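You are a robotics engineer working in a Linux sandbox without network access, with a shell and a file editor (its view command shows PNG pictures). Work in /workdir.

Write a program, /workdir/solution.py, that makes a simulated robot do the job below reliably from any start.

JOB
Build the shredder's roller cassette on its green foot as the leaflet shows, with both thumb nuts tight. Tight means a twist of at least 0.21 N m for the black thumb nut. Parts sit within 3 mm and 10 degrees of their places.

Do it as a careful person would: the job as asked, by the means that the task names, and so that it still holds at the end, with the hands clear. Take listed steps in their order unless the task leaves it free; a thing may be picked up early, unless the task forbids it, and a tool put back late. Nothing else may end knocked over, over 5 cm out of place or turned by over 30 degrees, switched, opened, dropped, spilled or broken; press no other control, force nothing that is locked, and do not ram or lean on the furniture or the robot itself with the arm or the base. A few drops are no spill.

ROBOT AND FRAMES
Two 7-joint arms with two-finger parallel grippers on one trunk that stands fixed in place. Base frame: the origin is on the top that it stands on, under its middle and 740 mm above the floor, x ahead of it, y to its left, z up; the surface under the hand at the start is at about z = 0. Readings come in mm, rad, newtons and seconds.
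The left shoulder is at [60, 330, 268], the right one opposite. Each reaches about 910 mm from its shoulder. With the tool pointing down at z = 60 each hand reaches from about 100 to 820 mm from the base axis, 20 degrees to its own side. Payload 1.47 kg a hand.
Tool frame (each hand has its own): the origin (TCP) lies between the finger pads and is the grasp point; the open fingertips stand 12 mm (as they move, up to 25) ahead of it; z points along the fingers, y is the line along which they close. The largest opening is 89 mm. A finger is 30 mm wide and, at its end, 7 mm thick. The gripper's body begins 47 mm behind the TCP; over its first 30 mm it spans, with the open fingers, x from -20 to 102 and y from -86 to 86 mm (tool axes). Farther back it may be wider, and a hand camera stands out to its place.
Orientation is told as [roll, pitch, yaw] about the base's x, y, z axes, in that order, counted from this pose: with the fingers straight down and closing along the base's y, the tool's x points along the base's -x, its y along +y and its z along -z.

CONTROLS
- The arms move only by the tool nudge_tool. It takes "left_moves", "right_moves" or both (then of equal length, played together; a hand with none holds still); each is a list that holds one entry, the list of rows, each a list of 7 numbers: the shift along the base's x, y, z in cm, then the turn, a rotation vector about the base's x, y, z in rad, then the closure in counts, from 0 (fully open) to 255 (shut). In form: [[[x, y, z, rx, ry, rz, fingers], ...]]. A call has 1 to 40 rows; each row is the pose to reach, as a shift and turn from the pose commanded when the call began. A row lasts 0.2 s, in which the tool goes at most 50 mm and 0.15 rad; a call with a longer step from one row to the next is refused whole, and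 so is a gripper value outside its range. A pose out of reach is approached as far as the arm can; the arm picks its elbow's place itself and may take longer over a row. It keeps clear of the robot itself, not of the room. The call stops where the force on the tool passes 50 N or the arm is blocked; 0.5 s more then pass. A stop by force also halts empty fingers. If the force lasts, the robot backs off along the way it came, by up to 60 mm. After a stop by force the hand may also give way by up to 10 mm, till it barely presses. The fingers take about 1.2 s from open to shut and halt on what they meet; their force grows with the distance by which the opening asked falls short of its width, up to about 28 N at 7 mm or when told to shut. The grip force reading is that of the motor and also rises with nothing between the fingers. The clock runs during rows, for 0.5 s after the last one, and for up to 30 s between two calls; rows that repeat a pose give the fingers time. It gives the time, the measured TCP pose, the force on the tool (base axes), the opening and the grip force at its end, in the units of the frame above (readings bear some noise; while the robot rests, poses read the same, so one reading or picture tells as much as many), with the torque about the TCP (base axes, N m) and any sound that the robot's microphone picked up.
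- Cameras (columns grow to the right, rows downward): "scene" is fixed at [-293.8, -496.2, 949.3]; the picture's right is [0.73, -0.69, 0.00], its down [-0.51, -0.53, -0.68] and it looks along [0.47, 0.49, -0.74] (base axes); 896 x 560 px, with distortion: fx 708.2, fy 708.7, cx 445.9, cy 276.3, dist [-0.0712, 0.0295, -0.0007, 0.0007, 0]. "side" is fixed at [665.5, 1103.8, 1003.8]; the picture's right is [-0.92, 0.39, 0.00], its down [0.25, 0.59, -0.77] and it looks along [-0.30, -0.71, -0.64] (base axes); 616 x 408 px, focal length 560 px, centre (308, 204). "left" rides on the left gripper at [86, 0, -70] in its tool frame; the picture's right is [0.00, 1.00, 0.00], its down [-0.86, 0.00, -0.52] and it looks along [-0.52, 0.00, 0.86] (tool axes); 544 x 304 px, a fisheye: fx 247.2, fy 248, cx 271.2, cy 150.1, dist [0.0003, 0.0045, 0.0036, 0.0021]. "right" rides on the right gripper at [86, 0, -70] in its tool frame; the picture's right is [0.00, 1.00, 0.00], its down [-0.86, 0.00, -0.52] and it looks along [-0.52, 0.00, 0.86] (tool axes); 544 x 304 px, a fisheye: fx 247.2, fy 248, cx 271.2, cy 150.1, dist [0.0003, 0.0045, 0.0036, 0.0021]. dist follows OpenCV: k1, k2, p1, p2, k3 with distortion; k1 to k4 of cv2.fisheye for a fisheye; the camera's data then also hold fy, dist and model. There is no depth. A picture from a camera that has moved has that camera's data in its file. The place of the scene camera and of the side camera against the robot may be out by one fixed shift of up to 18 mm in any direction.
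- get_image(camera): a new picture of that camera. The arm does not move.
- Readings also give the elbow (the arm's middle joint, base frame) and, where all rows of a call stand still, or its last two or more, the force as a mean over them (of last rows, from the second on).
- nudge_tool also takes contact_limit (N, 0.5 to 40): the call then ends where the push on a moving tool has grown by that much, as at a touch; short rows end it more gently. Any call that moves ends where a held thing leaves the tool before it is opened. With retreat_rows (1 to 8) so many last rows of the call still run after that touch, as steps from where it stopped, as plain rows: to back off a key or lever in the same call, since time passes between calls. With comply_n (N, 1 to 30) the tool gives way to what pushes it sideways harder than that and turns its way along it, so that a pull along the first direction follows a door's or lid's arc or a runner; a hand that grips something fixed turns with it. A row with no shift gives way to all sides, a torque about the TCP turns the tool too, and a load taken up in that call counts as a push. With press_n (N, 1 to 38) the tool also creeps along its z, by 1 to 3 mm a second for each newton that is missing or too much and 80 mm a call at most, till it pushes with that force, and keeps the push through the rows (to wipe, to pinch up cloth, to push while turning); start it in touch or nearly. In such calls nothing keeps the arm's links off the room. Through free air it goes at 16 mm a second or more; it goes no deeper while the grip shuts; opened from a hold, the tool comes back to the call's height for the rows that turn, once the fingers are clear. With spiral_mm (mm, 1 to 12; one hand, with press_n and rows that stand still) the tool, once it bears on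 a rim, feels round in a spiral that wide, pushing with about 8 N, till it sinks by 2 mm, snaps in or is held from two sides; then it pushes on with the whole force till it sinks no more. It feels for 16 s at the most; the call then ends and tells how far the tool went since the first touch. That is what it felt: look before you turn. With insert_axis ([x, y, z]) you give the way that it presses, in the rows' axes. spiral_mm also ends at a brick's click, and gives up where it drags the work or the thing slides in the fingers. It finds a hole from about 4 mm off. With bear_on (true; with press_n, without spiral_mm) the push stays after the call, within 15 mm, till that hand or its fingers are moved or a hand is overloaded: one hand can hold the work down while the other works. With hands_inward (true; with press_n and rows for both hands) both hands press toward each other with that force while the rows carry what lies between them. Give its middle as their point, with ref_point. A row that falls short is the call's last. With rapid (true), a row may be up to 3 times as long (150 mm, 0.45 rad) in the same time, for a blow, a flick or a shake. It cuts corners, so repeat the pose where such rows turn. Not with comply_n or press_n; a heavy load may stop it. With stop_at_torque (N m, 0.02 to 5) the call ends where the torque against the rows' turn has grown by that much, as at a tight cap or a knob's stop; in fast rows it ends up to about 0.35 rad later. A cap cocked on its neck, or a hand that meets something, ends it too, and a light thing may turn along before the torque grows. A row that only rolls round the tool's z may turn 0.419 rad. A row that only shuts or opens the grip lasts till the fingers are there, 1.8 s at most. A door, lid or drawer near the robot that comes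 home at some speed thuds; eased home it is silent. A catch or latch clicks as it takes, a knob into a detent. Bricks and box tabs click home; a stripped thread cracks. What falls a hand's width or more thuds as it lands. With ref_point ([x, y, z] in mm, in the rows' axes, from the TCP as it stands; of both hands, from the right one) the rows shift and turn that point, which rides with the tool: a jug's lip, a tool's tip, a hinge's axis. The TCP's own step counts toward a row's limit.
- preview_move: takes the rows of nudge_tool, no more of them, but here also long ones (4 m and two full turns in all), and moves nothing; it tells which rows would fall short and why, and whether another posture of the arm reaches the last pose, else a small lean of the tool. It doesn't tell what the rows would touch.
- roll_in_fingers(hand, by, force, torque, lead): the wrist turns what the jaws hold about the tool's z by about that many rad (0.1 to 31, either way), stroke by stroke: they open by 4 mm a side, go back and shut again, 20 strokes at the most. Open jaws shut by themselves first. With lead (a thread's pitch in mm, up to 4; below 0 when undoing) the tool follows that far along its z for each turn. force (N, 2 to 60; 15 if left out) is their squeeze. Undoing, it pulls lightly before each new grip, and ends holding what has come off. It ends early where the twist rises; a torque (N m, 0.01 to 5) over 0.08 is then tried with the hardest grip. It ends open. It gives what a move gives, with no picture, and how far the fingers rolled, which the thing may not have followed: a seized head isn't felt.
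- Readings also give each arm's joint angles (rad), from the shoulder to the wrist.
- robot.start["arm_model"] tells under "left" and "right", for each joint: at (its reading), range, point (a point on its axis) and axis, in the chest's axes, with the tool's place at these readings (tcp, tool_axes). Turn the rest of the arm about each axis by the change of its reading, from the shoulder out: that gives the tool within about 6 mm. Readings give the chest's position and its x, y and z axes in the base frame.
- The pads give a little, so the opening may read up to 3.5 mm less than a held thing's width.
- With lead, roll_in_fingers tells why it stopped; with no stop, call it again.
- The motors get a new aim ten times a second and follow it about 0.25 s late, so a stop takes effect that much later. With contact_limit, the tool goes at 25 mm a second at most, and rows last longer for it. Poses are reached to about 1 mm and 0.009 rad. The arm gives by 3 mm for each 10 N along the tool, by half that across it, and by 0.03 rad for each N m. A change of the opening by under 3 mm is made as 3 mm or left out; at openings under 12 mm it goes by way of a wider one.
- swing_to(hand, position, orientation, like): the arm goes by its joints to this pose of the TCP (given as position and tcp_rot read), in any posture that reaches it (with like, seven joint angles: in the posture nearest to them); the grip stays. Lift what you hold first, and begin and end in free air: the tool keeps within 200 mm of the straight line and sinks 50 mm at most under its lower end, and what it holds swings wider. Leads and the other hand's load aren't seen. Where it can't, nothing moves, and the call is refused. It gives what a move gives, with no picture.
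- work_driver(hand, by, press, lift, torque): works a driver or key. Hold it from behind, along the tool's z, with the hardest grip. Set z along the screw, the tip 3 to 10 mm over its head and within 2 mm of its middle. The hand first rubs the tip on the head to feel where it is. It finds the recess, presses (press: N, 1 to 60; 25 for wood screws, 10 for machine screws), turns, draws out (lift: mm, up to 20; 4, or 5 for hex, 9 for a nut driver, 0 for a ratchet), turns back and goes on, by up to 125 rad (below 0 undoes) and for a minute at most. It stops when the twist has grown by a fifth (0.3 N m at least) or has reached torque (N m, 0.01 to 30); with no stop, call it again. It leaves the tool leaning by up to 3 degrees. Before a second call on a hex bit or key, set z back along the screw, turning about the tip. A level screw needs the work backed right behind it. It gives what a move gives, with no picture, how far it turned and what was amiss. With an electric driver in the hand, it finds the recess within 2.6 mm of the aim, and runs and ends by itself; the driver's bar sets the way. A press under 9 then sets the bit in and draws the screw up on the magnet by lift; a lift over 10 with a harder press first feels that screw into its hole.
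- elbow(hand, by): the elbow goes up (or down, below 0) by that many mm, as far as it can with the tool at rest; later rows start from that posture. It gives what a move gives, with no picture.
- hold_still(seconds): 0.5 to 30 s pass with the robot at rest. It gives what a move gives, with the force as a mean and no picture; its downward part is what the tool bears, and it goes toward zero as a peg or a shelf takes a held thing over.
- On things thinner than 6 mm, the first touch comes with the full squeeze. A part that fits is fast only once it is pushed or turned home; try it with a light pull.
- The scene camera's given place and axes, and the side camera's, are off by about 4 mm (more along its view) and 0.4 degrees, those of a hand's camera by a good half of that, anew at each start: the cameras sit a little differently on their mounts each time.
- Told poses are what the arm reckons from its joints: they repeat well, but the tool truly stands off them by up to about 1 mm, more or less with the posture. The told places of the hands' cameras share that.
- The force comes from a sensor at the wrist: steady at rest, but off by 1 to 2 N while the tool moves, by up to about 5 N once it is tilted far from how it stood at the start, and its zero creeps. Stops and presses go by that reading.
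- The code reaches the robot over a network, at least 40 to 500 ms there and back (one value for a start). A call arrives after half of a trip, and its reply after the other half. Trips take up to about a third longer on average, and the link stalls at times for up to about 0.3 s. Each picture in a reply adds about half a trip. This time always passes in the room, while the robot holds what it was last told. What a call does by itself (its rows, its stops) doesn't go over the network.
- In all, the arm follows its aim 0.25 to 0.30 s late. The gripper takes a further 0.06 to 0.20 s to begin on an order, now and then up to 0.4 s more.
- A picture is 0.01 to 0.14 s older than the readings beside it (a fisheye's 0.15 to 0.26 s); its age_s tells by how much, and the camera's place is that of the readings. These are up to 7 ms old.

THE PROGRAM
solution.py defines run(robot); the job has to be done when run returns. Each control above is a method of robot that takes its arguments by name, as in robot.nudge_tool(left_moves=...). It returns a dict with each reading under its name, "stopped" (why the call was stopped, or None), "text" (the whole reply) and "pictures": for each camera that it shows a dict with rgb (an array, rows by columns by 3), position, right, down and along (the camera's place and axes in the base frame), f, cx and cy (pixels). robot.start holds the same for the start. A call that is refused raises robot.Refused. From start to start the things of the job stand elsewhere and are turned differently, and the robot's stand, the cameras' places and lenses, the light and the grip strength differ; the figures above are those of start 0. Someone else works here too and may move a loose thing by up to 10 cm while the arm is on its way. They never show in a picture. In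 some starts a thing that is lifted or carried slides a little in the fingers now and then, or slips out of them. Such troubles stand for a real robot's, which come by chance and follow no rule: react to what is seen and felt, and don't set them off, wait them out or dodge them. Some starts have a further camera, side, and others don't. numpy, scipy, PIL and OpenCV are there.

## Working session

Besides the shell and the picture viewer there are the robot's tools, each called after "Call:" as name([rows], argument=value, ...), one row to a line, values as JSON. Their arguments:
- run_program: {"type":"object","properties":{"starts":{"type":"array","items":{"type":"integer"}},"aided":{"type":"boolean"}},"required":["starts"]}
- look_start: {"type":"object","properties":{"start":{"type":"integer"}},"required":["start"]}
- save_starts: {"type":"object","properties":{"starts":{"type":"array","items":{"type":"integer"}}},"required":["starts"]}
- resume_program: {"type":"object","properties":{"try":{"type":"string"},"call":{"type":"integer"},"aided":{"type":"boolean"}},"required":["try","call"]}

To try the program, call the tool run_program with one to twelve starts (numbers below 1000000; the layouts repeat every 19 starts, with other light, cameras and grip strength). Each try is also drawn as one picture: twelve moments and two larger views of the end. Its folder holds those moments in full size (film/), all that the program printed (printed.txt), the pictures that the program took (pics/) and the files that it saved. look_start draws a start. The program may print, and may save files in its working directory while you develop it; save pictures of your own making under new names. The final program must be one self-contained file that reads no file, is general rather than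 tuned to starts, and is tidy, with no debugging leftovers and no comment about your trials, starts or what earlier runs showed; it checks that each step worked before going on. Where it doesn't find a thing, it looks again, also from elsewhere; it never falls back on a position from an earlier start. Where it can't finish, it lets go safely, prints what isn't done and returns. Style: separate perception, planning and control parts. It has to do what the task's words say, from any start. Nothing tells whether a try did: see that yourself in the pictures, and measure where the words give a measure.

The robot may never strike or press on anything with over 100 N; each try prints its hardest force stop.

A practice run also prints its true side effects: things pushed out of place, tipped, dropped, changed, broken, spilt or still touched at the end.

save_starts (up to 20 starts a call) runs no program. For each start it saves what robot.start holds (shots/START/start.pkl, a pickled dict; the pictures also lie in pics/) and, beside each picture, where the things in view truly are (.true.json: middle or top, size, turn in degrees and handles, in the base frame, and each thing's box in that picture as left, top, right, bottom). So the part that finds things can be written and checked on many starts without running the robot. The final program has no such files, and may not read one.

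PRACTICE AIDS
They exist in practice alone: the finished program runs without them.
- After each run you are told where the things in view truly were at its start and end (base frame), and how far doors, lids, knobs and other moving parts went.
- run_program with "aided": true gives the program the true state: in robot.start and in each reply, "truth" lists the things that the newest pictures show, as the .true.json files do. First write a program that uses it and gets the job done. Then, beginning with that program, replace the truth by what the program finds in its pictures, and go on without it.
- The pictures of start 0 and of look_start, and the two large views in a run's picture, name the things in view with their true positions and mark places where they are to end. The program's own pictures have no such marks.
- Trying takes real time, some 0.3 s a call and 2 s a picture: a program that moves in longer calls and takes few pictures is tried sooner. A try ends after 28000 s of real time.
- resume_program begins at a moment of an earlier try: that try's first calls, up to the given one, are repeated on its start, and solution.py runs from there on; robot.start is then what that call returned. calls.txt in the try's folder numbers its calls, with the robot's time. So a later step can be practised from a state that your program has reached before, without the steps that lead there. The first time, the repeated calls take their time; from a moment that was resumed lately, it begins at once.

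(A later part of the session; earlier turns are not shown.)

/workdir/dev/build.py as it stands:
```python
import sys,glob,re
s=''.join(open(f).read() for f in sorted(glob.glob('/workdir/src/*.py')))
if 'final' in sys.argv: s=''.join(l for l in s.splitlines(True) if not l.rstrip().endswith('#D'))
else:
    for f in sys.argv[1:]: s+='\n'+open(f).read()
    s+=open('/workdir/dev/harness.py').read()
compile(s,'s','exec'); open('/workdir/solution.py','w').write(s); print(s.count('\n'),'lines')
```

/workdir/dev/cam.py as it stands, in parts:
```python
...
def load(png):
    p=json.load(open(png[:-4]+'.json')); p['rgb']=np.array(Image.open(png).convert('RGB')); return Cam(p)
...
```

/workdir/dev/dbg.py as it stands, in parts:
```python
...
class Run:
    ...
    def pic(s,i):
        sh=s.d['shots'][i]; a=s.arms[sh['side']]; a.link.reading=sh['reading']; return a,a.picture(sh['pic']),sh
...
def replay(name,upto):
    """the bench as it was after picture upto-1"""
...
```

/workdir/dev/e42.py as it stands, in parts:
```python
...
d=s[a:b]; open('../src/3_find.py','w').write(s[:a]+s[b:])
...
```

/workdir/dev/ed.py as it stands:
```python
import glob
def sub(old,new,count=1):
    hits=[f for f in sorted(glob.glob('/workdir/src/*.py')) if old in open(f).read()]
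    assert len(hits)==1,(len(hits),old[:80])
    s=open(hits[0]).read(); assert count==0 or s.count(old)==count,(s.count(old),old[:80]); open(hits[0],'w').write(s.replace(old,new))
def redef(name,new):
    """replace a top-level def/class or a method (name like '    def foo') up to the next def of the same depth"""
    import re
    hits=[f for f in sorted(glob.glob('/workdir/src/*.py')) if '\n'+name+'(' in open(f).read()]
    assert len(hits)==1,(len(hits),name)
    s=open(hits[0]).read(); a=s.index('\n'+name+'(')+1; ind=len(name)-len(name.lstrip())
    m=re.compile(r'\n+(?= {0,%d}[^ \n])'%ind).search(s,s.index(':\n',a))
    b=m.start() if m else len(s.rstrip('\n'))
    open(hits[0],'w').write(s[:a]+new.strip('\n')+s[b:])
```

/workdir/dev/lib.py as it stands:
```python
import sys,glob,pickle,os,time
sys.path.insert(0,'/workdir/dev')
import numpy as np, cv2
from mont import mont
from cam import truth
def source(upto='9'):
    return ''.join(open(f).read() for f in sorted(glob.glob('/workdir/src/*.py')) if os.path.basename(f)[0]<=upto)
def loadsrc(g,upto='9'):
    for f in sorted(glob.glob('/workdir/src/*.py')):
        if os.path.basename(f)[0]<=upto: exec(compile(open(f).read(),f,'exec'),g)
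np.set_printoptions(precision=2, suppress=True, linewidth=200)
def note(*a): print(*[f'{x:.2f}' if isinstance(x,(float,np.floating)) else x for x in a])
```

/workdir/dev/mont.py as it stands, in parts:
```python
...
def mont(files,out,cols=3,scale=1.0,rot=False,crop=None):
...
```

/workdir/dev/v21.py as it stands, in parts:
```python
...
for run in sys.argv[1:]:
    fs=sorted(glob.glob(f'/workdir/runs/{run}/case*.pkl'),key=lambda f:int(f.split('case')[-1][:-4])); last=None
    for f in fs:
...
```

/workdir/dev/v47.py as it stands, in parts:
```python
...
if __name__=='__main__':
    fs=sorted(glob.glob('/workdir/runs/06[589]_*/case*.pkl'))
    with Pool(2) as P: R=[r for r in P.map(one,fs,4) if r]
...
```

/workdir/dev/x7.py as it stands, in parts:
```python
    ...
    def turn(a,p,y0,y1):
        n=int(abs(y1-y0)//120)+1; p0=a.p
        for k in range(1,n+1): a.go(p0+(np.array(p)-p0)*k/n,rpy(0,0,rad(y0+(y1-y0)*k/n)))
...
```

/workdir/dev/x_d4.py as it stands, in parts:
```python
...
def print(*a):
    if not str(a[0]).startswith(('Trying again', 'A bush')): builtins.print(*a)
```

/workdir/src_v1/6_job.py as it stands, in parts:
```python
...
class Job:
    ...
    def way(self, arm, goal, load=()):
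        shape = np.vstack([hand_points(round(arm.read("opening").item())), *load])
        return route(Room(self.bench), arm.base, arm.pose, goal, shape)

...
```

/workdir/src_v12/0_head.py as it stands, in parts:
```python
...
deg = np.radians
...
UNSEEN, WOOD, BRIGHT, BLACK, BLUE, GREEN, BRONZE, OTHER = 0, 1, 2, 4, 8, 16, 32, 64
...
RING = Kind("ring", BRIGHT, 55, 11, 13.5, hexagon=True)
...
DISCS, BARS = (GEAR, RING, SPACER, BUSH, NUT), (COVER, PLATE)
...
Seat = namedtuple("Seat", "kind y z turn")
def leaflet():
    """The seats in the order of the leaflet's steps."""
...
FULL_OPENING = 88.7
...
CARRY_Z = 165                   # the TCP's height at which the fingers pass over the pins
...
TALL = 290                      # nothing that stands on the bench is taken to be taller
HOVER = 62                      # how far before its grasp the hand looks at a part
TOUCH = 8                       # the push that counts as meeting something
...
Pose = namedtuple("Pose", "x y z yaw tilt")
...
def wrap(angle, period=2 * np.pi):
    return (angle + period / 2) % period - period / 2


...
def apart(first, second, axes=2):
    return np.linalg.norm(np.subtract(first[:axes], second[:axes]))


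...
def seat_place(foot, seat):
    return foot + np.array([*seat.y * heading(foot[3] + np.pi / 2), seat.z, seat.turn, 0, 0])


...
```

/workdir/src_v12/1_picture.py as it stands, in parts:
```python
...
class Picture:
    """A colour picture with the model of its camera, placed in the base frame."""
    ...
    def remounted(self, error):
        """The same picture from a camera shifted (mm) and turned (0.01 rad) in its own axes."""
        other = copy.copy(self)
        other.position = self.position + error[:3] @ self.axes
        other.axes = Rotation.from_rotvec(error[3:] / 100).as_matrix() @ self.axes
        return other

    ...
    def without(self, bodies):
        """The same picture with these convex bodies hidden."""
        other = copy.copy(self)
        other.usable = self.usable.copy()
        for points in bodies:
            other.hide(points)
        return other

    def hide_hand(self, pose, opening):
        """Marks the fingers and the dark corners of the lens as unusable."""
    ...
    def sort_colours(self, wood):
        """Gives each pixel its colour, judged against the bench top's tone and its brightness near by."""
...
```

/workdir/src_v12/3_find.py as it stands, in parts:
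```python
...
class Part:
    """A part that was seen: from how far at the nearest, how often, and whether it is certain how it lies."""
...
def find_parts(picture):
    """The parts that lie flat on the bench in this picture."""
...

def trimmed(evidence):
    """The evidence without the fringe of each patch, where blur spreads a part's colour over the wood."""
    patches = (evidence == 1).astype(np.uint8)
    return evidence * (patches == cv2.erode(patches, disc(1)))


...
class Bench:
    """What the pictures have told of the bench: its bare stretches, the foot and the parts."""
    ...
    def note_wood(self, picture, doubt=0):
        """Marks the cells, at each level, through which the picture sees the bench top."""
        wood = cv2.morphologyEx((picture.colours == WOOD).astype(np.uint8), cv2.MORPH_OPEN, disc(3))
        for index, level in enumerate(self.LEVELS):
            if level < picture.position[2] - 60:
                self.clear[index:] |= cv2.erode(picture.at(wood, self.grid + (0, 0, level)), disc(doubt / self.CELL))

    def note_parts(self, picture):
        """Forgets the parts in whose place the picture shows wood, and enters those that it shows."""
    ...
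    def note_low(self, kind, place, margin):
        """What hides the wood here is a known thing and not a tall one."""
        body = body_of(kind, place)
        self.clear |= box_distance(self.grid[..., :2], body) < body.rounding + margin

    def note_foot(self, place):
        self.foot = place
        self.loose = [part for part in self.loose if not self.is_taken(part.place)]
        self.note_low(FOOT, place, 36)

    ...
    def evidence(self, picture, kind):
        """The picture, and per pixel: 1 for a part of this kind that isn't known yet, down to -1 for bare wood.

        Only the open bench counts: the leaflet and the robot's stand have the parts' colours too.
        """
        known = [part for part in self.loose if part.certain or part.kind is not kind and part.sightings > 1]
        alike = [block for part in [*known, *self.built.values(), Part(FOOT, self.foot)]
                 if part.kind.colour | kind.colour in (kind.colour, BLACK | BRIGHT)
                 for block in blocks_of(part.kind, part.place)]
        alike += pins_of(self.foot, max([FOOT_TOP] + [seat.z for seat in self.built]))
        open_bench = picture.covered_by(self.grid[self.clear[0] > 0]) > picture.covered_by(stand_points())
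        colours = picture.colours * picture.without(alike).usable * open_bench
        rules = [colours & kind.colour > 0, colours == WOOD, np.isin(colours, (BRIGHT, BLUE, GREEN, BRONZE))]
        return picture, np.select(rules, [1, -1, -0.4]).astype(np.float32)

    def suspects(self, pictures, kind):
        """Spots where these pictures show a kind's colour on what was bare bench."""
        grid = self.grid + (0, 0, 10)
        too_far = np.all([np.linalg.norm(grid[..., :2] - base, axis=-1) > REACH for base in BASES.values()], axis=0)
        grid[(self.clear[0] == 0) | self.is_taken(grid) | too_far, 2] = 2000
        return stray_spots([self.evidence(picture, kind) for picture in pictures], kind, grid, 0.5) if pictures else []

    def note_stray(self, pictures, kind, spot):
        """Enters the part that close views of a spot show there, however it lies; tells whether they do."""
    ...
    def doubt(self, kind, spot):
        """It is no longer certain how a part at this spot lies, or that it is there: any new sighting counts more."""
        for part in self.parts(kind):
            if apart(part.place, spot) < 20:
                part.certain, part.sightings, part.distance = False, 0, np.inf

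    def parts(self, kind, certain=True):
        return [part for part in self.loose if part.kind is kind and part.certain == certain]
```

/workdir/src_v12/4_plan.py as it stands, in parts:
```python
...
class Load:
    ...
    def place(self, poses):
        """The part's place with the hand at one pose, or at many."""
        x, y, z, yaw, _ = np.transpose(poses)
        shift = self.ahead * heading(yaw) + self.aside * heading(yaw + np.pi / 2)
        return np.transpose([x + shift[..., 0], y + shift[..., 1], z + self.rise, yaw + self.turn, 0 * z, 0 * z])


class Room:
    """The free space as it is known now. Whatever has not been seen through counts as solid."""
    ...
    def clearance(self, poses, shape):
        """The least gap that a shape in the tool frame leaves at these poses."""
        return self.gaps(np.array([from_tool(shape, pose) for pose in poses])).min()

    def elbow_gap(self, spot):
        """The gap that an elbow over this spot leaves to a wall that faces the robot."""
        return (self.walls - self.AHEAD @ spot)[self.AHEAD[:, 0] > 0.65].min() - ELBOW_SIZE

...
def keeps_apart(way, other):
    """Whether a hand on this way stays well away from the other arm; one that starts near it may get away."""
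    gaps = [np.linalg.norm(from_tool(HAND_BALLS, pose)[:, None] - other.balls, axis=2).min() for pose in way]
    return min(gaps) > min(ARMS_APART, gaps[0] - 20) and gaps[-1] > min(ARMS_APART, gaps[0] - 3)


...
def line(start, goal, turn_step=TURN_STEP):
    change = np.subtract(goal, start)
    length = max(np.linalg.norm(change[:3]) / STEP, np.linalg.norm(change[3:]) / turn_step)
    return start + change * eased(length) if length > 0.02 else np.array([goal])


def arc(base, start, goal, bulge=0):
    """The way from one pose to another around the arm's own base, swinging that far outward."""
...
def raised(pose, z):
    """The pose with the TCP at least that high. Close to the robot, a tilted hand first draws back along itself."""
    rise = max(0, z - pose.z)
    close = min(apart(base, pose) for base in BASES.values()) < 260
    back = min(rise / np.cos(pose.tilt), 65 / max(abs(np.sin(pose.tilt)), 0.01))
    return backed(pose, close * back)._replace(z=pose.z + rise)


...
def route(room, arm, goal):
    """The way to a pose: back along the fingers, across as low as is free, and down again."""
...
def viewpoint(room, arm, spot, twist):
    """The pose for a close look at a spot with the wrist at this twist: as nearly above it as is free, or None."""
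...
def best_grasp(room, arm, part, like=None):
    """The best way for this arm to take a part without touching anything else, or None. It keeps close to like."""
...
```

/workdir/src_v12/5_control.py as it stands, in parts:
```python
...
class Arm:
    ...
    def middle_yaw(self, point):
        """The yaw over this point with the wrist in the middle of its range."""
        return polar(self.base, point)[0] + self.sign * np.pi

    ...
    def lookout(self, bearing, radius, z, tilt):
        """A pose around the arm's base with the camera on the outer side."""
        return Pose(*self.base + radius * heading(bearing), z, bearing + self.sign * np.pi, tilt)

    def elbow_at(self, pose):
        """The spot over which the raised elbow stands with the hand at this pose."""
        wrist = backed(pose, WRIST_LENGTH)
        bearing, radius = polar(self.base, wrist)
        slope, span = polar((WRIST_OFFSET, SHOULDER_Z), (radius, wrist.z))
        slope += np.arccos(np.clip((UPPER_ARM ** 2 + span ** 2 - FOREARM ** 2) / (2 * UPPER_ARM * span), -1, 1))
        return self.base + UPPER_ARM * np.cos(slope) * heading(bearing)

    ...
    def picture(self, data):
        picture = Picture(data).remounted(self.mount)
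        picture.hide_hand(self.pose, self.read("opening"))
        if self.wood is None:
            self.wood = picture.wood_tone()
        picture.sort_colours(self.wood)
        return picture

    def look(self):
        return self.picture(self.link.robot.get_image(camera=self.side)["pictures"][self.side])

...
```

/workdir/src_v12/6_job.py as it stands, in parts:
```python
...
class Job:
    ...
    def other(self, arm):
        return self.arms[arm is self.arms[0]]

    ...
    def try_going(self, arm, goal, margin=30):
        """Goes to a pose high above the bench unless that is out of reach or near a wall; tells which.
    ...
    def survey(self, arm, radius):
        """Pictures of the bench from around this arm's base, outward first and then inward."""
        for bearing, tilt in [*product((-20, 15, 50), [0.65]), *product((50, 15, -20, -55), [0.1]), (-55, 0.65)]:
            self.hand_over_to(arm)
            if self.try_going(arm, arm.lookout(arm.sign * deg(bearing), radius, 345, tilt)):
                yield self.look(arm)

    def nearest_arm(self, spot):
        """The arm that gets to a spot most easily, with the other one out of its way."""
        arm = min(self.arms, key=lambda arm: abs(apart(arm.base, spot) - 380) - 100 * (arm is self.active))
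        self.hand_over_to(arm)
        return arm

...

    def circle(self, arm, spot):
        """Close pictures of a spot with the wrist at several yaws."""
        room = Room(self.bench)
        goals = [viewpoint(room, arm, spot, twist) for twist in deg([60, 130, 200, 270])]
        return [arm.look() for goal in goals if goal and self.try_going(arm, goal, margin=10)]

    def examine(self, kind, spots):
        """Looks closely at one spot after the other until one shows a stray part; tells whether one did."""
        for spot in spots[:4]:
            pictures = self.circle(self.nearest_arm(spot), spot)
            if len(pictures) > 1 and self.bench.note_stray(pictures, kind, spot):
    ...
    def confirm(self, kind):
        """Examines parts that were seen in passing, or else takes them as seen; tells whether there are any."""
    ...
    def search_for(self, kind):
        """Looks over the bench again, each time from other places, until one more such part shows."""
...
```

View /workdir/tmp/a.png

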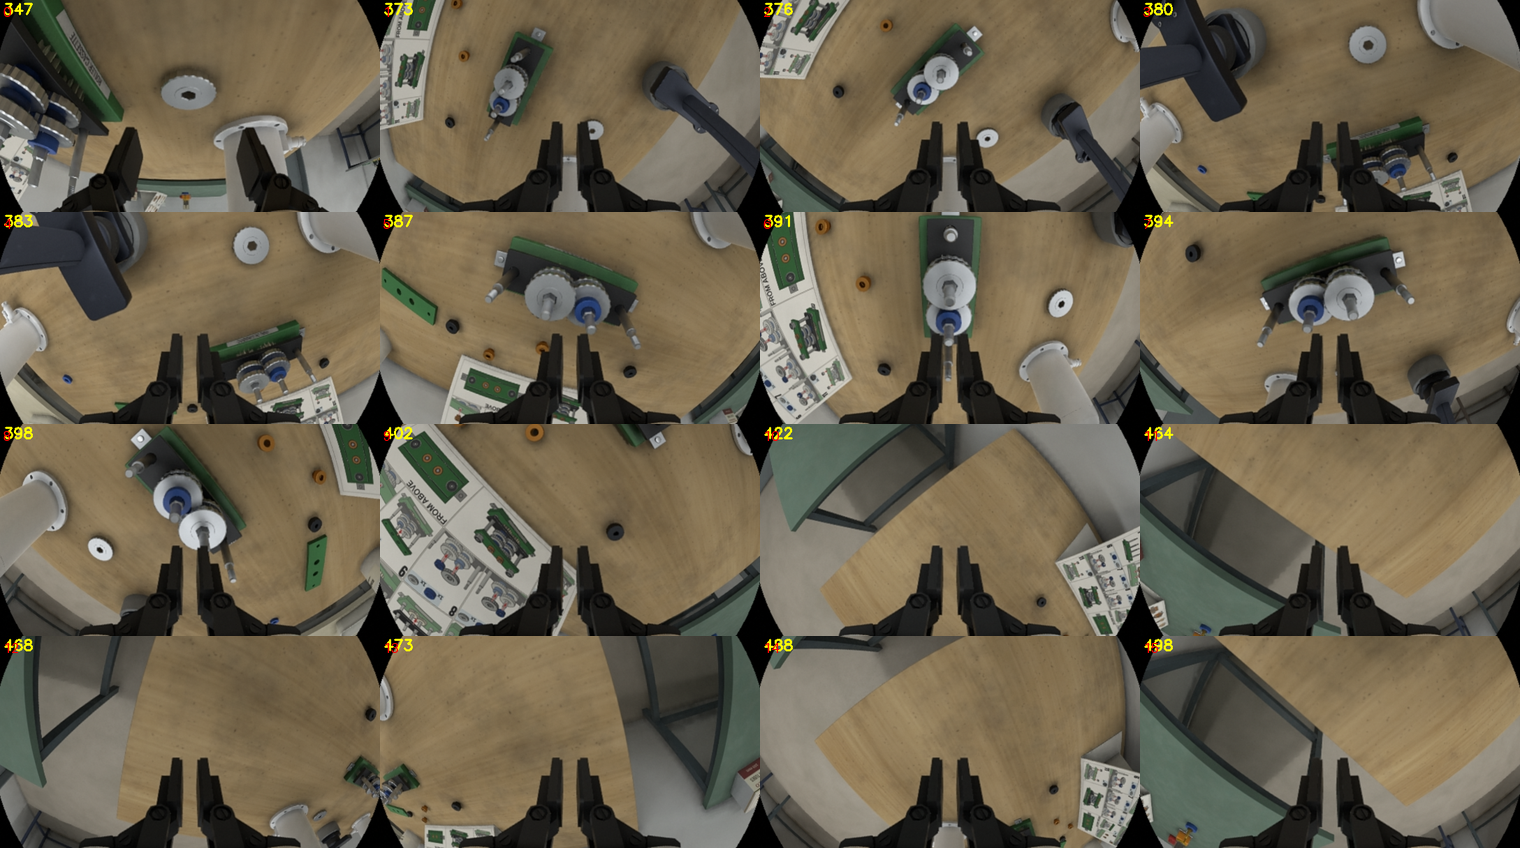

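```bash
cd /workdir && cp solution.py tmp/final_v12.py && python3 dev/build.py && wc -l solution.py
```

```text
2019 lines
2019 solution.py
```

Call:
run_program(starts=[124])

```text
start 124: the program ran to its end; ended at 1238 s after 636 calls; force stops 0; side effects: none; picture: runs/071_start124/film.png
truly, at the start (base frame, mm): cream gear middle [151.0, 70.0, 6.0], turned 124.0 degrees; cream gear middle [229.0, 359.0, 6.0], turned 5.0 degrees; black gear cover middle [201.0, -104.0, 4.0], turned -119.0 degrees; ribbed steel ring middle [155.0, 205.0, 6.0], turned 115.0 degrees; blue spacer middle [219.0, -277.0, 6.0], turned 132.0 degrees; ribbed steel ring middle [338.0, 331.0, 6.0], turned -165.0 degrees; blue spacer middle [378.0, 248.0, 6.0], turned 159.0 degrees; ribbed steel ring middle [448.0, 239.0, 6.0], turned -72.0 degrees; blue spacer middle [235.0, -342.0, 6.0], turned -123.0 degrees; ribbed steel ring middle [301.0, 465.0, 6.0], turned -144.0 degrees; blue spacer middle [380.0, 83.0, 6.0], turned -116.0 degrees; ribbed steel ring middle [171.0, 528.0, 6.0], turned 152.0 degrees; blue spacer middle [327.0, -134.0, 6.0], turned -85.0 degrees; green end plate middle [410.0, -173.0, 5.0], turned 75.0 degrees; bronze bush middle [412.0, 148.0, 9.0], turned -176.0 degrees; bronze bush middle [474.0, 49.0, 9.0], turned 146.0 degrees
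truly, at the end (base frame, mm): cream gear middle [280.0, 172.0, 24.0], turned 150.0 degrees; cream gear middle [280.0, 128.0, 24.0], turned -20.0 degrees; black gear cover middle [280.0, 150.0, 35.0], turned -90.0 degrees; ribbed steel ring middle [280.0, 172.0, 89.0], turned 151.0 degrees; blue spacer middle [280.0, 172.0, 78.0], turned 101.0 degrees; ribbed steel ring middle [280.0, 128.0, 56.0], turned 161.0 degrees; blue spacer middle [280.0, 128.0, 67.0], turned 115.0 degrees; ribbed steel ring middle [280.0, 128.0, 78.0], turned -20.0 degrees; blue spacer middle [281.0, 128.0, 89.0], turned -109.0 degrees; ribbed steel ring middle [280.0, 172.0, 45.0], turned 150.0 degrees; blue spacer middle [280.0, 172.0, 56.0], turned -117.0 degrees; ribbed steel ring middle [280.0, 172.0, 67.0], turned 90.0 degrees; blue spacer middle [280.0, 128.0, 45.0], turned -88.0 degrees; green end plate middle [280.0, 150.0, 101.0], turned 90.0 degrees; bronze bush middle [280.0, 172.0, 106.0], turned -165.0 degrees; bronze bush middle [280.0, 128.0, 106.0], turned -165.0 degrees
Trying again, as the fingers missed the spacer.
A thumb nut is tightened to 0.27 N m.
A thumb nut is tightened to 0.27 N m.
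The cassette is built and both thumb nuts are tight.
sim 1238 s, real 1201 s, cpu 60 s, 636 calls, 94 pics
```

```bash
cd /workdir/dev && cat > old.py <<'E'
# pictures of a run without shots.pkl; mounts and foot from a logged run of the same start
from dbg import *
import json
def loadpic(r,d,name):
    data=json.load(open(f'{d}/{name}.json')); data['rgb']=cv2.imread(f'{d}/{name}.png')[...,::-1].copy()
    side=name.split('_')[1]; a=r.arms[side]
    rt,dn,al=(np.array(data[k]) for k in ('right','down','along'))
    x=-0.857*dn-0.515*al; z=-0.515*dn+0.857*al; tcp=np.array(data['position'])-86*x+70*z
    yaw=np.arctan2(-rt[0],rt[1]); tilt=np.arcsin(np.clip(x[2],-1,1))
    pose=Pose(*tcp,yaw,tilt); best=None
    dark=(data['rgb'].max(2)<45).astype(float)-0.5
    for o in range(2,90,4):
        p=Picture(data).remounted(a.mount); u=p.usable.copy(); p.hide_hand(pose,o); s=(dark*(p.usable==0)).sum()
        if best is None or s>best[0]: best=s,o,p
    p=best[2]; p.sort_colours(a.wood); return a,p,pose,best[1]
def names(d): return sorted(f[:-4] for f in os.listdir(d) if f.endswith('.png') and f[4:-4] in('left','right') and not f.startswith('000'))
E
cat > v50.py <<'E'
from old import *
r=Run('071_start124'); d='/workdir/runs/070_start124/pics'; b=r.job.bench; b.note_foot(r.arms['left'].foot)
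N=names(d); print(len(N),N[:30])
P={}
for i,n in enumerate(N):
    if int(n[:3])>510: break
    a,p,pose,o=P[int(n[:3])]=loadpic(r,d,n)
pickle.dump({k:(v[0].side,v[1].__dict__,tuple(v[2]),v[3]) for k,v in P.items()},open('/workdir/tmp/p124.pkl','wb'))
for k,(a,p,pose,o) in P.items():
    if k>=338: print(k,a.side,np.round(pose,1),o,[(q.kind.name,*q.place[:2].round().astype(int).tolist()) for q in find_parts(p) if q.kind is RING])
E
python3 v50.py 2>&1 | cut -c1-260
```

```text
148 ['007_left', '010_left', '014_left', '017_left', '021_left', '025_left', '031_left', '036_left', '043_right', '047_right', '051_right', '054_right', '058_right', '061_right', '065_right', '068_right', '072_right', '075_right', '084_left', '087_left', '092_
338 right [277.7 171.7 176.4  -1.6  -0. ] 42 [('ring', 153, 205)]
347 left [151.3 176.8  84.4   1.5  -0.4] 74 [('ring', 154, 205)]
356 left [279.4 172.4 174.9   1.6  -0. ] 10 [('ring', 78, 179)]
359 left [279.  172.  175.1   0.4   0. ] 14 []
363 left [278.8 172.2 174.7   1.6  -0. ] 10 [('ring', 78, 179)]
366 left [278.2 172.2 175.9   2.9  -0. ] 10 []
370 left [278.6 171.7 175.3  -2.2  -0. ] 14 [('ring', 78, 178)]
373 left [195.3  74.2 260.5   2.1   0.1] 10 []
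376 left [264.  125.1 259.9   2.4   0.1] 10 []
380 left [ 97.5 113.8 175.4  -0.4  -0. ] 10 [('ring', 79, 178)]
383 left [103.7  75.7 175.1  -0.4  -0. ] 14 [('ring', 79, 178)]
387 left [279.4 150.8 174.7   0.4   0. ] 14 []
391 left [278.9 150.1 174.8   1.6  -0. ] 10 [('ring', 78, 179)]
394 left [278.3 149.9 175.4   2.8  -0. ] 14 []
398 left [278.  150.1 175.4  -2.3  -0. ] 14 [('ring', 78, 178)]
402 left [434.3 245.7 175.1   0.9   0. ] 10 []
406 left [409.8 259.7 175.    2.1  -0. ] 10 []
409 left [429.2 267.4 175.4  -1.7  -0. ] 14 []
412 left [415.7 201.  345.    2.8   0.7] 10 [('ring', 72, -278)]
417 left [425.6 427.5 344.5  -2.9   0.6] 10 []
422 left [303.2 621.1 345.   -2.3   0.6] 10 []
425 left [303.9 620.4 345.6  -2.3   0.1] 10 []
428 left [426.5 428.8 345.6  -2.9   0.1] 10 []
431 left [415.7 199.7 344.7   2.8   0.1] 14 []
435 left [276.8  19.6 345.    2.2   0.1] 10 []
438 left [277.7  19.3 345.6   2.2   0.6] 10 []
442 left [434.6 232.4 175.    0.8   0. ] 14 []
445 left [411.5 248.2 175.5   2.1  -0. ] 10 []
449 left [431.1 255.4 175.   -1.8  -0. ] 14 []
453 left [475.4  11.  174.7   0.5   0. ] 14 []
456 left [463.3  41.5 174.8   1.8   0. ] 10 []
459 left [502.9 -56.8 175.5   3.   -0. ] 14 []
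464 left [221.3 721.1 175.4   2.3   0. ] 10 []
468 left [259.8 721.1 175.8  -2.8  -0. ] 10 []
473 left [266.2 728.8 175.7  -0.3  -0. ] 10 []
488 left [258.  695.9 260.8  -2.1   0.1] 10 []
492 left [141.1 738.6 259.9  -1.8   0.1] 10 []
498 left [210.8 758.  175.1   2.4  -0. ] 10 []
502 left [172.8 713.3 175.1  -2.7  -0. ] 10 []
505 left [195.8 726.1 175.7  -0.3  -0. ] 10 []
508 left [415.8 200.7 344.7   2.8   0.6] 10 [('ring', 71, -279)]
```

```bash
cd /workdir/dev && cat > v51.py <<'E'
from dbg import *
def state(upto):
    r=Run('071_start124'); b=r.job.bench; b.note_foot(r.arms['left'].foot)
    P={}
    for k,(side,dd,pose,o) in pickle.load(open('/workdir/tmp/p124.pkl','rb')).items():
        p=Picture.__new__(Picture); p.__dict__.update(dd); P[k]=p
    circles={359,363,366,370,380,383,387,391,394,398,402,406,409,442,445,449,453,456,459,464,468,473,498,502,505}
    for k,p in P.items():
        if k<=upto and k not in circles:
            b.note_wood(p); b.note_parts(p)
            if k<115:
                for q in b.loose: q.certain=q.sightings>1
            if k==347: b.doubt(RING,np.array([154,205]))
    for s in leaflet()[:11]: b.built[s]=Part(s.kind,seat_place(b.foot,s))
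    for a in r.arms.values(): a.link.reading=r.d['start']; a.opening=FULL_OPENING
    return r,b,P
if __name__=='__main__':
    r,b,P=state(376)
    print([(q.kind.name,*q.place[:2].round().astype(int).tolist(),q.sightings,q.certain) for q in b.loose])
    sp=b.suspects([P[373],P[376]],RING); print('suspects',np.round(sp))
    print(b.note_stray([P[380],P[383]],RING,sp[0]), b.loose[-1].place)
    place=np.array([79,178,0,0,0,0.]); b.loose=[q for q in b.loose if q.kind is not RING]; b.note_low(RING,place,14)
    print([None if (g:=best_grasp(Room(b),a,Part(RING,place))) is None else (np.round(g.pose,1).tolist(),g.opening,round(g.cost)) for a in r.arms.values()])
    r,b,P=state(438)
    sp=b.suspects([P[k] for k in (412,417,422,425,428,431,435,438)],RING); print('suspects',np.round(sp))
    ims=[]
    for k in (380,383,464,468,473):
        e=b.evidence(P[k],RING)[1]; ims+=[P[k].smooth.astype(np.uint8),np.dstack([((e+1)*120).astype(np.uint8)]*3)]
    for s in sp[:5]:
        if s[1]>600: print(s, b.note_stray([P[464],P[468],P[473]],RING,s), b.loose[-1].place)
    ims.append(cv2.resize(np.dstack([b.clear[0][::-1,::-1]*255]*3),(544,304)))
    mont(ims,'/workdir/tmp/a.png',4,0.7)
E
python3 v51.py 2>&1 | cut -c1-700
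```

```text
[('end plate', 408, -172, 7, True), ('spacer', 326, -134, 14, True), ('ring', 170, 528, 4, True), ('thumb nut', 432, -36, 20, True), ('spacer', 218, -277, 7, True), ('spacer', 233, -341, 5, True), ('spacer', 386, -390, 1, False), ('bush', 473, 49, 28, True), ('ring', 78, 179, 1, False), ('bush', 411, 148, 38, True), ('thumb nut', 416, 341, 18, True)]
suspects [[ 623.  438.   10.]
 [-110. -181.   10.]
 [ 519.  257.   10.]
 [-111.  138.   10.]
 [  75.  168.   10.]
 [ 634.  779.   10.]]
  stray ring [611.02 415.22  33.07] 1.28/24/62 1.26/19/43 1.25/17/38 1.25/17/37 1.24/19/45
  level? [0.7  0.65]
True [615.82 397.47  24.49   0.     0.17  -1.07]
[([79.9, 177.1, 27.5, 2.4, -0.4], 71, 10), ([79.0, 178.0, 23.2, -2.4, 0.0], 71, 19)]
suspects [[ 520.  220.   10.]
 [ 222.  807.   10.]
 [ 709.   14.   10.]
 [ 647.  396.   10.]
 [ 734.  498.   10.]
 [-111. -252.   10.]
 [ 234. -504.   10.]
 [ 641. -463.   10.]
 [ 616. -330.   10.]
 [-112.  147.   10.]
 [  78.  165.   10.]
 [ -50. -335.   10.]]
  stray ring [240.56 802.93  38.  ] 0.51/7/13 0.50/28/86 0.50/27/74 0.50/11/23 0.49/13/28
  level? [ 0.7  -0.04]
[221.97 806.66  10.  ] True [219.9  823.52   6.65   0.     0.2    0.12]
```

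View /workdir/tmp/a.png

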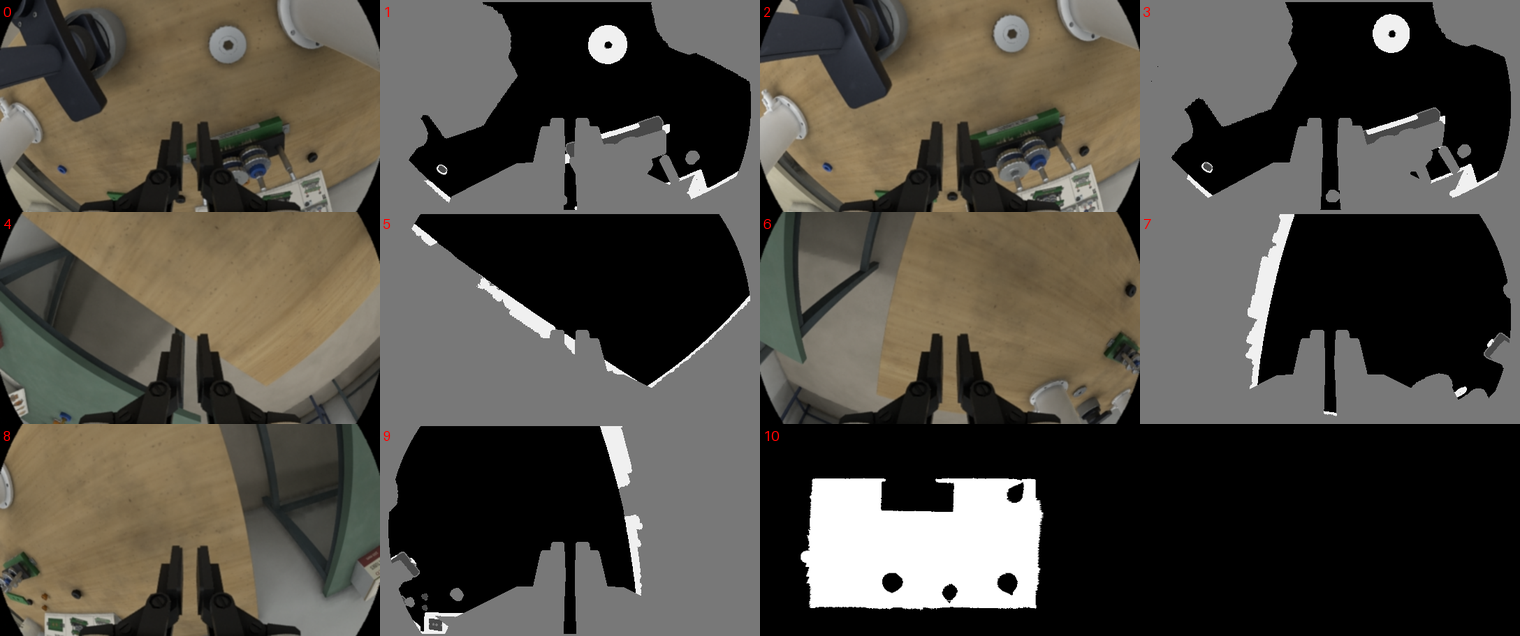

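```bash
cd /workdir/dev && cat > v52.py <<'E'
from v51 import *
N=sorted(f[:-4] for f in os.listdir('/workdir/runs/070_start124/pics') if f.endswith('.png') and not f.startswith('000') and f[4:-4] in ('left','right'))
L=[l.split() for l in open('/workdir/runs/070_start124/calls.txt')]
k=0; out=[]
for l in L:
    if l[3]=='get_image': out.append(f'[{N[k][:3]}]'); k+=1
    else: out.append(l[0]+l[3][0])
s=' '.join(out); print(s[s.index('[338]'):s.index('[412]')])
r,b,P=state(376); a=r.arms['left']; room=Room(b)
for spot in ((75,168),(-111,138)):
    print(spot,[None if (g:=viewpoint(room,a,np.array([*spot,10]),t)) is None else np.round(g,1).tolist() for t in deg([60,130,200,270])])
print(b.note_stray([P[380],P[383]],RING,np.array([75,168,10.])), b.loose[-1].place)
E
python3 v52.py 2>&1 | cut -c1-900
```

```text
[338] 297e 298p 299n 300e 301p 302n 303n [347] 305n 306n 307n 308n 309p 310n 311e 312n [356] 314p 315n [359] 317p 318n [363] 320p 321n [366] 323p 324n 325e [370] 327p 328n [373] 330p 331n [376] 333p 334n 335e [380] 337p 338n [383] 340p 341n 342e [387] 344p 345n [391] 347p 348n [394] 350p 351n 352e [398] 354p 355n 356e [402] 358p 359n 360e [406] 362p 363n [409] 365p 366n 
(75, 168) [[97.4, 113.2, 175.0, -0.4, 0.0], [162.6, 97.4, 175.0, 0.9, 0.0], [97.4, 113.2, 175.0, 2.1, 0.0], [97.4, 113.2, 175.0, 3.3, 0.0]]
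(-111, 138) [[103.7, 76.6, 175.0, -0.4, 0.0], [149.5, 37.9, 175.0, 0.9, 0.0], [129.7, 91.5, 175.0, 2.1, 0.0], [103.7, 76.6, 175.0, 3.3, 0.0]]
  stray ring [ 71.68 171.39  40.15] 0.74/13/29 0.72/16/35 0.71/13/29 0.70/17/38 0.68/16/34
  level? [0.7  0.96]
True [ 79.22 178.37   0.    -0.03   0.     0.  ]
```

```bash
cd /workdir/dev && cat > v53.py <<'E'
from v51 import *
def setpose(a,pose,elbow=None):
    R=dict(a.link.reading); s=a.side
    R[s+'_position']=list(pose[:3]); R[s+'_tcp_rot']=[0,pose[4],wrap(pose[3])]
    j=[0]*7; j[6]=(pose[3]-a.middle_yaw(pose))*a.sign; R[s+'_joint angles']=j
    R[s+'_elbow']=[*a.elbow_at(Pose(*pose)),550]; R[s+'_opening']=10; a.link.reading=R; a.opening=10
if __name__=='__main__':
  r,b,P=state(376); a=r.arms['left']; o=r.arms['right']; room=Room(b)
  setpose(o,o.lookout(deg(-55),380,400,0.1)); setpose(a,Pose(97.4,113.2,175,-0.35,0))
  for spot in ((75,168),(-111,138)):
    for t in deg([130,200,270]):
        g=viewpoint(room,a,np.array([*spot,10]),t); way=route(room,a,g); high=way[way[:,2]>g.z-15]
        print(spot,np.round(g,1),len(way),way[:,2].max(),room.clearance(high[len(high)//3:],a.shape),room.elbow_gap(a.elbow_at(g)),keeps_apart(way,o))
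        print([round(room.clearance([p],a.shape)) for p in way])
E
python3 v53.py 2>&1 | cut -c1-300
```

```text
(75, 168) [162.6  97.4 175.    0.9   0. ] 24 335.0 8.174166821934605 577.6098169020761 True
[48, 48, 48, 48, 59, 59, 58, 55, 54, 50, 32, 16, 8, 13, 19, 22, 27, 31, 31, 31, 31, 21, 21, 21]
(75, 168) [ 97.4 113.2 175.    2.1   0. ] 33 335.0 -13.017133580305646 518.5503636707547 True
[48, 48, 48, 48, 59, 59, 57, 54, 50, 49, 37, 22, 7, -6, -13, -10, -11, -13, -4, 11, 28, 43, 49, 51, 55, 58, 59, 59, 46, 46, 46, 46, 46]
(75, 168) [ 97.4 113.2 175.    3.3   0. ] 42 335.0 -12.655556375389509 518.5503636707547 True
[48, 48, 48, 48, 59, 59, 57, 54, 50, 49, 36, 20, 6, -8, -13, -10, -11, -12, -1, 15, 32, 47, 49, 52, 57, 59, 59, 60, 60, 59, 59, 54, 50, 49, 49, 49, 49, 49, 46, 46, 46, 46]
(-111, 138) [149.5  37.9 175.    0.9   0. ] 24 335.0 -17.622564176960765 554.5580329624293 True
[48, 48, 48, 48, 59, 59, 56, 50, 44, 33, 9, -13, -18, -16, -12, 10, 26, 35, 35, 35, 27, 18, 18, 18]
(-111, 138) [103.7  76.6 175.    2.1   0. ] 33 335.0 -24.583479877998755 546.6652993306691 True
[48, 48, 48, 48, 59, 59, 57, 53, 48, 45, 30, 12, -4, -19, -21, -19, -25, -11, 6, 22, 33, 33, 35, 39, 39, 39, 39, 39, 38, 29, 29, 29, 29]
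(-111, 138) [103.7  76.6 175.    3.3   0. ] 42 335.0 -20.703660304987288 546.6652993306691 True
[48, 48, 48, 48, 59, 59, 57, 53, 48, 46, 31, 14, -2, -16, -18, -17, -21, -12, 6, 22, 37, 37, 39, 44, 45, 44, 45, 43, 42, 40, 35, 31, 30, 31, 34, 36, 36, 36, 33, 26, 26, 26]
```

```bash
cd /workdir/dev && python3 - <<'E'
from ed import *
sub('''def trimmed(evidence):
''','''def islands(marked, area):
    """Those patches of marked pixels that lie mostly within an area, as far as they do."""
    count, patches = cv2.connectedComponents(marked.astype(np.uint8))
    within = np.bincount(patches[area], minlength=count) > 0.6 * np.bincount(patches.ravel())
    return marked & area & within[patches]


def trimmed(evidence):
''')
sub('''        Only the open bench counts: the leaflet and the robot's stand have the parts' colours too.
''','''        Only the open bench counts: the floor, the leaflet and the robot's stand have the parts' colours too.
''')
sub('''        colours = picture.colours * picture.without(alike).usable * open_bench
        rules = [colours & kind.colour > 0, colours == WOOD, np.isin(colours, (BRIGHT, BLUE, GREEN, BRONZE))]
        return picture, np.select(rules, [1, -1, -0.4]).astype(np.float32)
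''','''        colours = picture.colours * picture.without(alike).usable
        own = colours & kind.colour > 0
        rules = [islands(own, open_bench), own | ~open_bench, colours == WOOD,
                 np.isin(colours, (BRIGHT, BLUE, GREEN, BRONZE))]
        return picture, np.select(rules, [1, 0, -1, -0.4]).astype(np.float32)
''')
E
cat > v54.py <<'E'
from old import *
import v51
note=lambda *a:None
def old_evidence(self,picture,kind):
    g=Bench.evidence.__globals__; keep=g['islands']; g['islands']=lambda m,a:m&a
    try: return NEW(self,picture,kind)
    finally: g['islands']=keep
if __name__=='__main__':
  r,b,P=v51.state(438); B=type(b); G=B.evidence.__globals__; G['note']=note; new=G['islands']
  d='/workdir/runs/070_start124/pics'
  for n in names(d):
    if 510<int(n[:3])<640: P[int(n[:3])]=loadpic(r,d,n)[1]
  b.loose=[q for q in b.loose if q.kind.name!='ring']
  sets=[(402,406,409),(442,445,449),(453,456,459),(464,468,473),(498,502,505),(535,539,542),(546,550,554),(560,564,568),(594,598,602),(626,630,634)]
  import copy
  for name,f in (('old',lambda m,a:m&a),('new',new)):
    G['islands']=f
    for kind in G['DISCS']+G['BARS']:
        sp=[b.suspects([P[k] for k in ks],kind) for ks in ((412,417,422,425,428,431,435,438),(373,376))]
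        found=[]
        for ks in sets:
            ps=[P[k] for k in ks]
            for spot in b.suspects(ps,kind)[:4]:
                if apart(spot,np.mean([p.position for p in ps],0))<220:
                    c=copy.copy(b); c.loose=list(b.loose); c.clear=b.clear.copy()
                    if c.note_stray(ps,kind,spot): found.append(c.loose[-1].place[:3].round().astype(int).tolist())
        print(name,kind.name,[len(s) for s in sp],[s[:2].round().astype(int).tolist() for s in sp[0][:5]],'FOUND',found,flush=True)
E
time python3 v54.py 2>&1 | cut -c1-400
```

```text
old gear [12, 5] [[520, 220], [222, 807], [709, 14], [647, 396], [734, 498]] FOUND [[218, 815, 24], [173, 821, 10], [237, 823, 0], [182, 822, 0], [177, 822, 0]]
old ring [12, 5] [[520, 220], [222, 807], [709, 14], [647, 396], [734, 498]] FOUND [[221, 815, 27], [178, 817, 10], [239, 816, 14], [185, 824, 0], [181, 826, 0]]
old spacer [0, 0] [] FOUND []
old bush [0, 0] [] FOUND []
old thumb nut [9, 3] [[427, 804], [733, 622], [444, -512], [241, -328], [631, -320]] FOUND [[261, 813, 2], [221, 814, 2], [222, 814, 3], [336, 812, 3], [263, 814, 2], [253, 814, 3], [203, 818, 3]]
old gear cover [8, 3] [[427, 804], [733, 622], [444, -512], [631, -320], [734, 444]] FOUND [[268, 829, 0], [270, 829, 0]]
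old end plate [0, 0] [] FOUND []
new gear [3, 1] [[302, 808], [78, 165], [93, 809]] FOUND []
new ring [3, 1] [[302, 808], [78, 165], [93, 809]] FOUND []
new spacer [0, 0] [] FOUND []
new bush [0, 0] [] FOUND []
new thumb nut [7, 2] [[733, 622], [241, -328], [631, -320], [349, -507], [734, 436]] FOUND []
new gear cover [6, 2] [[733, 622], [631, -320], [349, -507], [734, 436], [730, -68]] FOUND []
new end plate [0, 0] [] FOUND []
real	1m29.366s
user	1m44.523s
sys	0m11.337s
```

```bash
cd /workdir/dev && python3 - <<'E'
from ed import *
redef('    def examine','''    def examine(self, kind, spots):
        """Looks closely at one spot after the other until one shows a stray part; tells whether one did."""
        for spot in spots[:4]:
            pictures = self.circle(self.nearest_arm(spot), spot)
            if len(pictures) > 1 and self.bench.note_stray(pictures, kind, spot):
                note("  STRAY", kind.name, self.bench.loose[-1].place)  #D
                return True
            for picture in pictures:
                self.bench.note_parts(picture)
        return False
''')
redef('    def confirm','''    def confirm(self, kind):
        """Examines parts that were seen in passing, or else trusts those seen twice; tells whether any is left."""
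        glimpsed = sorted(self.bench.parts(kind, certain=False), key=lambda part: -part.sightings)
        if self.examine(kind, [part.place for part in glimpsed if part.sightings]):
            return True
        trusted = [part for part in self.bench.parts(kind, certain=False) if part.sightings > 1]
        for part in trusted:
            note("  TRUST", kind.name, part.place, part.sightings)  #D
            part.certain = True
        return bool(trusted)
''')
redef('    def search_for','''    def search_for(self, kind):
        """Looks over the bench again, each time from other places, until one more such part shows."""
        if self.confirm(kind):
            return
        examined = []
        for radius, arm in product((380, 290, 490), (self.active, self.other(self.active))):
            spots = [spot for spot in self.bench.suspects(list(self.survey(arm, radius)), kind)
                     if all(apart(spot, old) > 30 for old in examined)][:4]
            if self.confirm(kind) or self.examine(kind, spots):
                return
            examined += spots
        self.examine(kind, [self.bench.foot])
''')
redef('def route','''def route(room, arm, goal):
    """The way to a pose: back along the fingers, across as low as is free, and down again.

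    Close to the robot the hand may have to swing outward to find room for turning.
    """
    start = arm.pose
    ends = [raised(pose, CARRY_Z) for pose in (start, goal)]
    outward = max(0, 340 - max(apart(arm.base, pose) for pose in ends))
    for height, bulge in ((CARRY_Z, 0), (240, 0), (240, outward), (TALL + 45, 0)):
        first, last = (pose._replace(z=max(pose.z, height)) for pose in ends)
        across = arc(arm.base, first, last, bulge)
        if room.clearance(across, arm.shape) > 12:
            break
    legs = [(start, ends[0]), (ends[0], first), None, (last, ends[1]), (ends[1], goal)]
    return np.vstack([line(*leg) if leg else across for leg in legs if not leg or apart(*leg, 3) > 2])
''')
E
python3 v53.py 2>&1 | cut -c1-260
```

```text
(75, 168) [162.6  97.4 175.    0.9   0. ] 24 335.0 8.174166821934605 577.6098169020761 True
[48, 48, 48, 48, 59, 59, 58, 55, 54, 50, 32, 16, 8, 13, 19, 22, 27, 31, 31, 31, 31, 21, 21, 21]
(75, 168) [ 97.4 113.2 175.    2.1   0. ] 33 335.0 -13.017133580305646 518.5503636707547 True
[48, 48, 48, 48, 59, 59, 57, 54, 50, 49, 37, 22, 7, -6, -13, -10, -11, -13, -4, 11, 28, 43, 49, 51, 55, 58, 59, 59, 46, 46, 46, 46, 46]
(75, 168) [ 97.4 113.2 175.    3.3   0. ] 42 335.0 -12.655556375389509 518.5503636707547 True
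[48, 48, 48, 48, 59, 59, 57, 54, 50, 49, 36, 20, 6, -8, -13, -10, -11, -12, -1, 15, 32, 47, 49, 52, 57, 59, 59, 60, 60, 59, 59, 54, 50, 49, 49, 49, 49, 49, 46, 46, 46, 46]
(-111, 138) [149.5  37.9 175.    0.9   0. ] 24 335.0 -17.622564176960765 554.5580329624293 True
[48, 48, 48, 48, 59, 59, 56, 50, 44, 33, 9, -13, -18, -16, -12, 10, 26, 35, 35, 35, 27, 18, 18, 18]
(-111, 138) [103.7  76.6 175.    2.1   0. ] 33 335.0 -24.583479877998755 546.6652993306691 True
[48, 48, 48, 48, 59, 59, 57, 53, 48, 45, 30, 12, -4, -19, -21, -19, -25, -11, 6, 22, 33, 33, 35, 39, 39, 39, 39, 39, 38, 29, 29, 29, 29]
(-111, 138) [103.7  76.6 175.    3.3   0. ] 42 335.0 -20.703660304987288 546.6652993306691 True
[48, 48, 48, 48, 59, 59, 57, 53, 48, 46, 31, 14, -2, -16, -18, -17, -21, -12, 6, 22, 37, 37, 39, 44, 45, 44, 45, 43, 42, 40, 35, 31, 30, 31, 34, 36, 36, 36, 33, 26, 26, 26]
```

```bash
cd /workdir/dev && python3 - <<'E'
from ed import *
redef('def route','''def route(room, arm, goal):
    """The way to a pose: back along the fingers, across as low as is free, and down again."""
    start = arm.pose
    ends = [raised(pose, CARRY_Z) for pose in (start, goal)]
    for height in (CARRY_Z, 240, TALL + 45):
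        first, last = (pose._replace(z=max(pose.z, height)) for pose in ends)
        across = arc(arm.base, first, last)
        if room.clearance(across, arm.shape) > 12:
            break
    legs = [(start, ends[0]), (ends[0], first), None, (last, ends[1]), (ends[1], goal)]
    return np.vstack([line(*leg) if leg else across for leg in legs if not leg or apart(*leg, 3) > 2])
''')
redef('    def circle','''    def circle(self, arm, spot):
        """Close pictures of a spot with the wrist at several yaws. Beside the stand, the hand draws forward to turn."""
        def get_to(goal):
            ways = [[goal], [goal._replace(x=IN_THE_OPEN), goal]][:1 + (goal.x < IN_THE_OPEN - 50)]
            return any(all(self.try_going(arm, pose, margin=10) for pose in way) for way in ways)

        room = Room(self.bench)
        goals = [viewpoint(room, arm, spot, twist) for twist in deg([60, 130, 200, 270])]
        return [arm.look() for goal in goals if goal and get_to(goal)]
''')
sub('''HOVER = 62 ''','''IN_THE_OPEN = 270               # how far ahead the hand can turn freely, clear of the robot's stand
HOVER = 62 ''')
E
diff <(cat ../src_v12/4_plan.py) ../src/4_plan.py; cat > v55.py <<'E'
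from v53 import *
r,b,P=state(376); a=r.arms['left']; o=r.arms['right']; room=Room(b)
setpose(o,o.lookout(deg(-55),380,400,0.1))
def ok(g):
    way=route(room,a,g); high=way[way[:,2]>g.z-15]; c=room.clearance(high[len(high)//3:],a.shape)
    if c>=10 and keeps_apart(way,o): setpose(a,g); return True
for spot in ((75,168),(-111,138),(60,230),(120,0),(20,480)):
    setpose(a,Pose(264,125,260,2.4,0.1)); out=[]
    for t in deg([60,130,200,270]):
        g=viewpoint(room,a,np.array([*spot,10]),t)
        out.append(None if g is None else 'direct' if ok(g) else 'detour' if ok(g._replace(x=270)) and ok(g) else 'no')
    print(spot,out)
E
python3 v55.py
cat > v56.py <<'E'
# true cases: old and new evidence
from dbg import *
from multiprocessing import Pool
cv2.setNumThreads(1)
note=lambda *a:None
NEW=islands
def one(run):
    global islands
    r,b0=replay(run,24); out=[]
    for i in range(24,len(r.d['shots']),4): b0.note_wood(r.pic(i)[1])
    K={k.name:k for k in DISCS+BARS}
    for f in sorted(glob.glob(f'/workdir/runs/{run}/case*.pkl')):
        c=pickle.load(open(f,'rb')); ps=[]
        for q in c['pictures']:
            p=Picture.__new__(Picture); p.__dict__.update(q); p.smooth=q['rgb'].astype(np.float32); ps.append(p)
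        kind=K[c['kind']]; res=[]
        for islands in (lambda m,a:m&a,NEW):
            b=copy.copy(b0); b.clear=b0.clear.copy(); b.foot=c['foot']
            b.loose=[Part(K[k],p,250,2,certain=c['found'] is None or apart(p,c['found'])>30) for k,p in c['loose']]; b.built={Seat(K[k],i,p[2],0):Part(K[k],p) for i,(k,p) in enumerate(c['built'])}
            res.append(b.loose[-1].place if b.note_stray(ps,kind,c['spot']) else None)
        out.append((run,f[-6:-4],kind.name,c['found'],*res))
    return out
if __name__=='__main__':
    runs=sorted({f.split('/')[-2] for f in glob.glob('/workdir/runs/06[589]_*/case*.pkl')})
    with Pool(2) as P: R=sum(P.map(one,runs,1),[])
    pickle.dump(R,open('/workdir/tmp/v56.pkl','wb'))
    print(len(R),'found then',sum(r[3] is not None for r in R),'old',sum(r[4] is not None for r in R),'new',sum(r[5] is not None for r in R))
    for r in R:
        if (r[4] is None)!=(r[5] is None) or r[4] is not None and apart(r[4],r[5],3)>4: print(*r[:3],*[None if x is None else np.round(x,1).tolist() for x in r[3:]])
E
(time python3 v56.py) > ../tmp/v56.txt 2>&1; head -30 ../tmp/v56.txt | cut -c1-250
```

```text
(75, 168) ['direct', 'detour', 'direct', 'direct']
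(-111, 138) ['detour', 'no', 'no', 'no']
(60, 230) ['direct', 'detour', 'direct', 'direct']
(120, 0) ['direct', 'no', 'detour', 'direct']
(20, 480) ['direct', 'direct', 'direct', 'direct']
Still running in the background as job /tmp/bash_jobs.1000/2969b936a5af (pid 13038).
```

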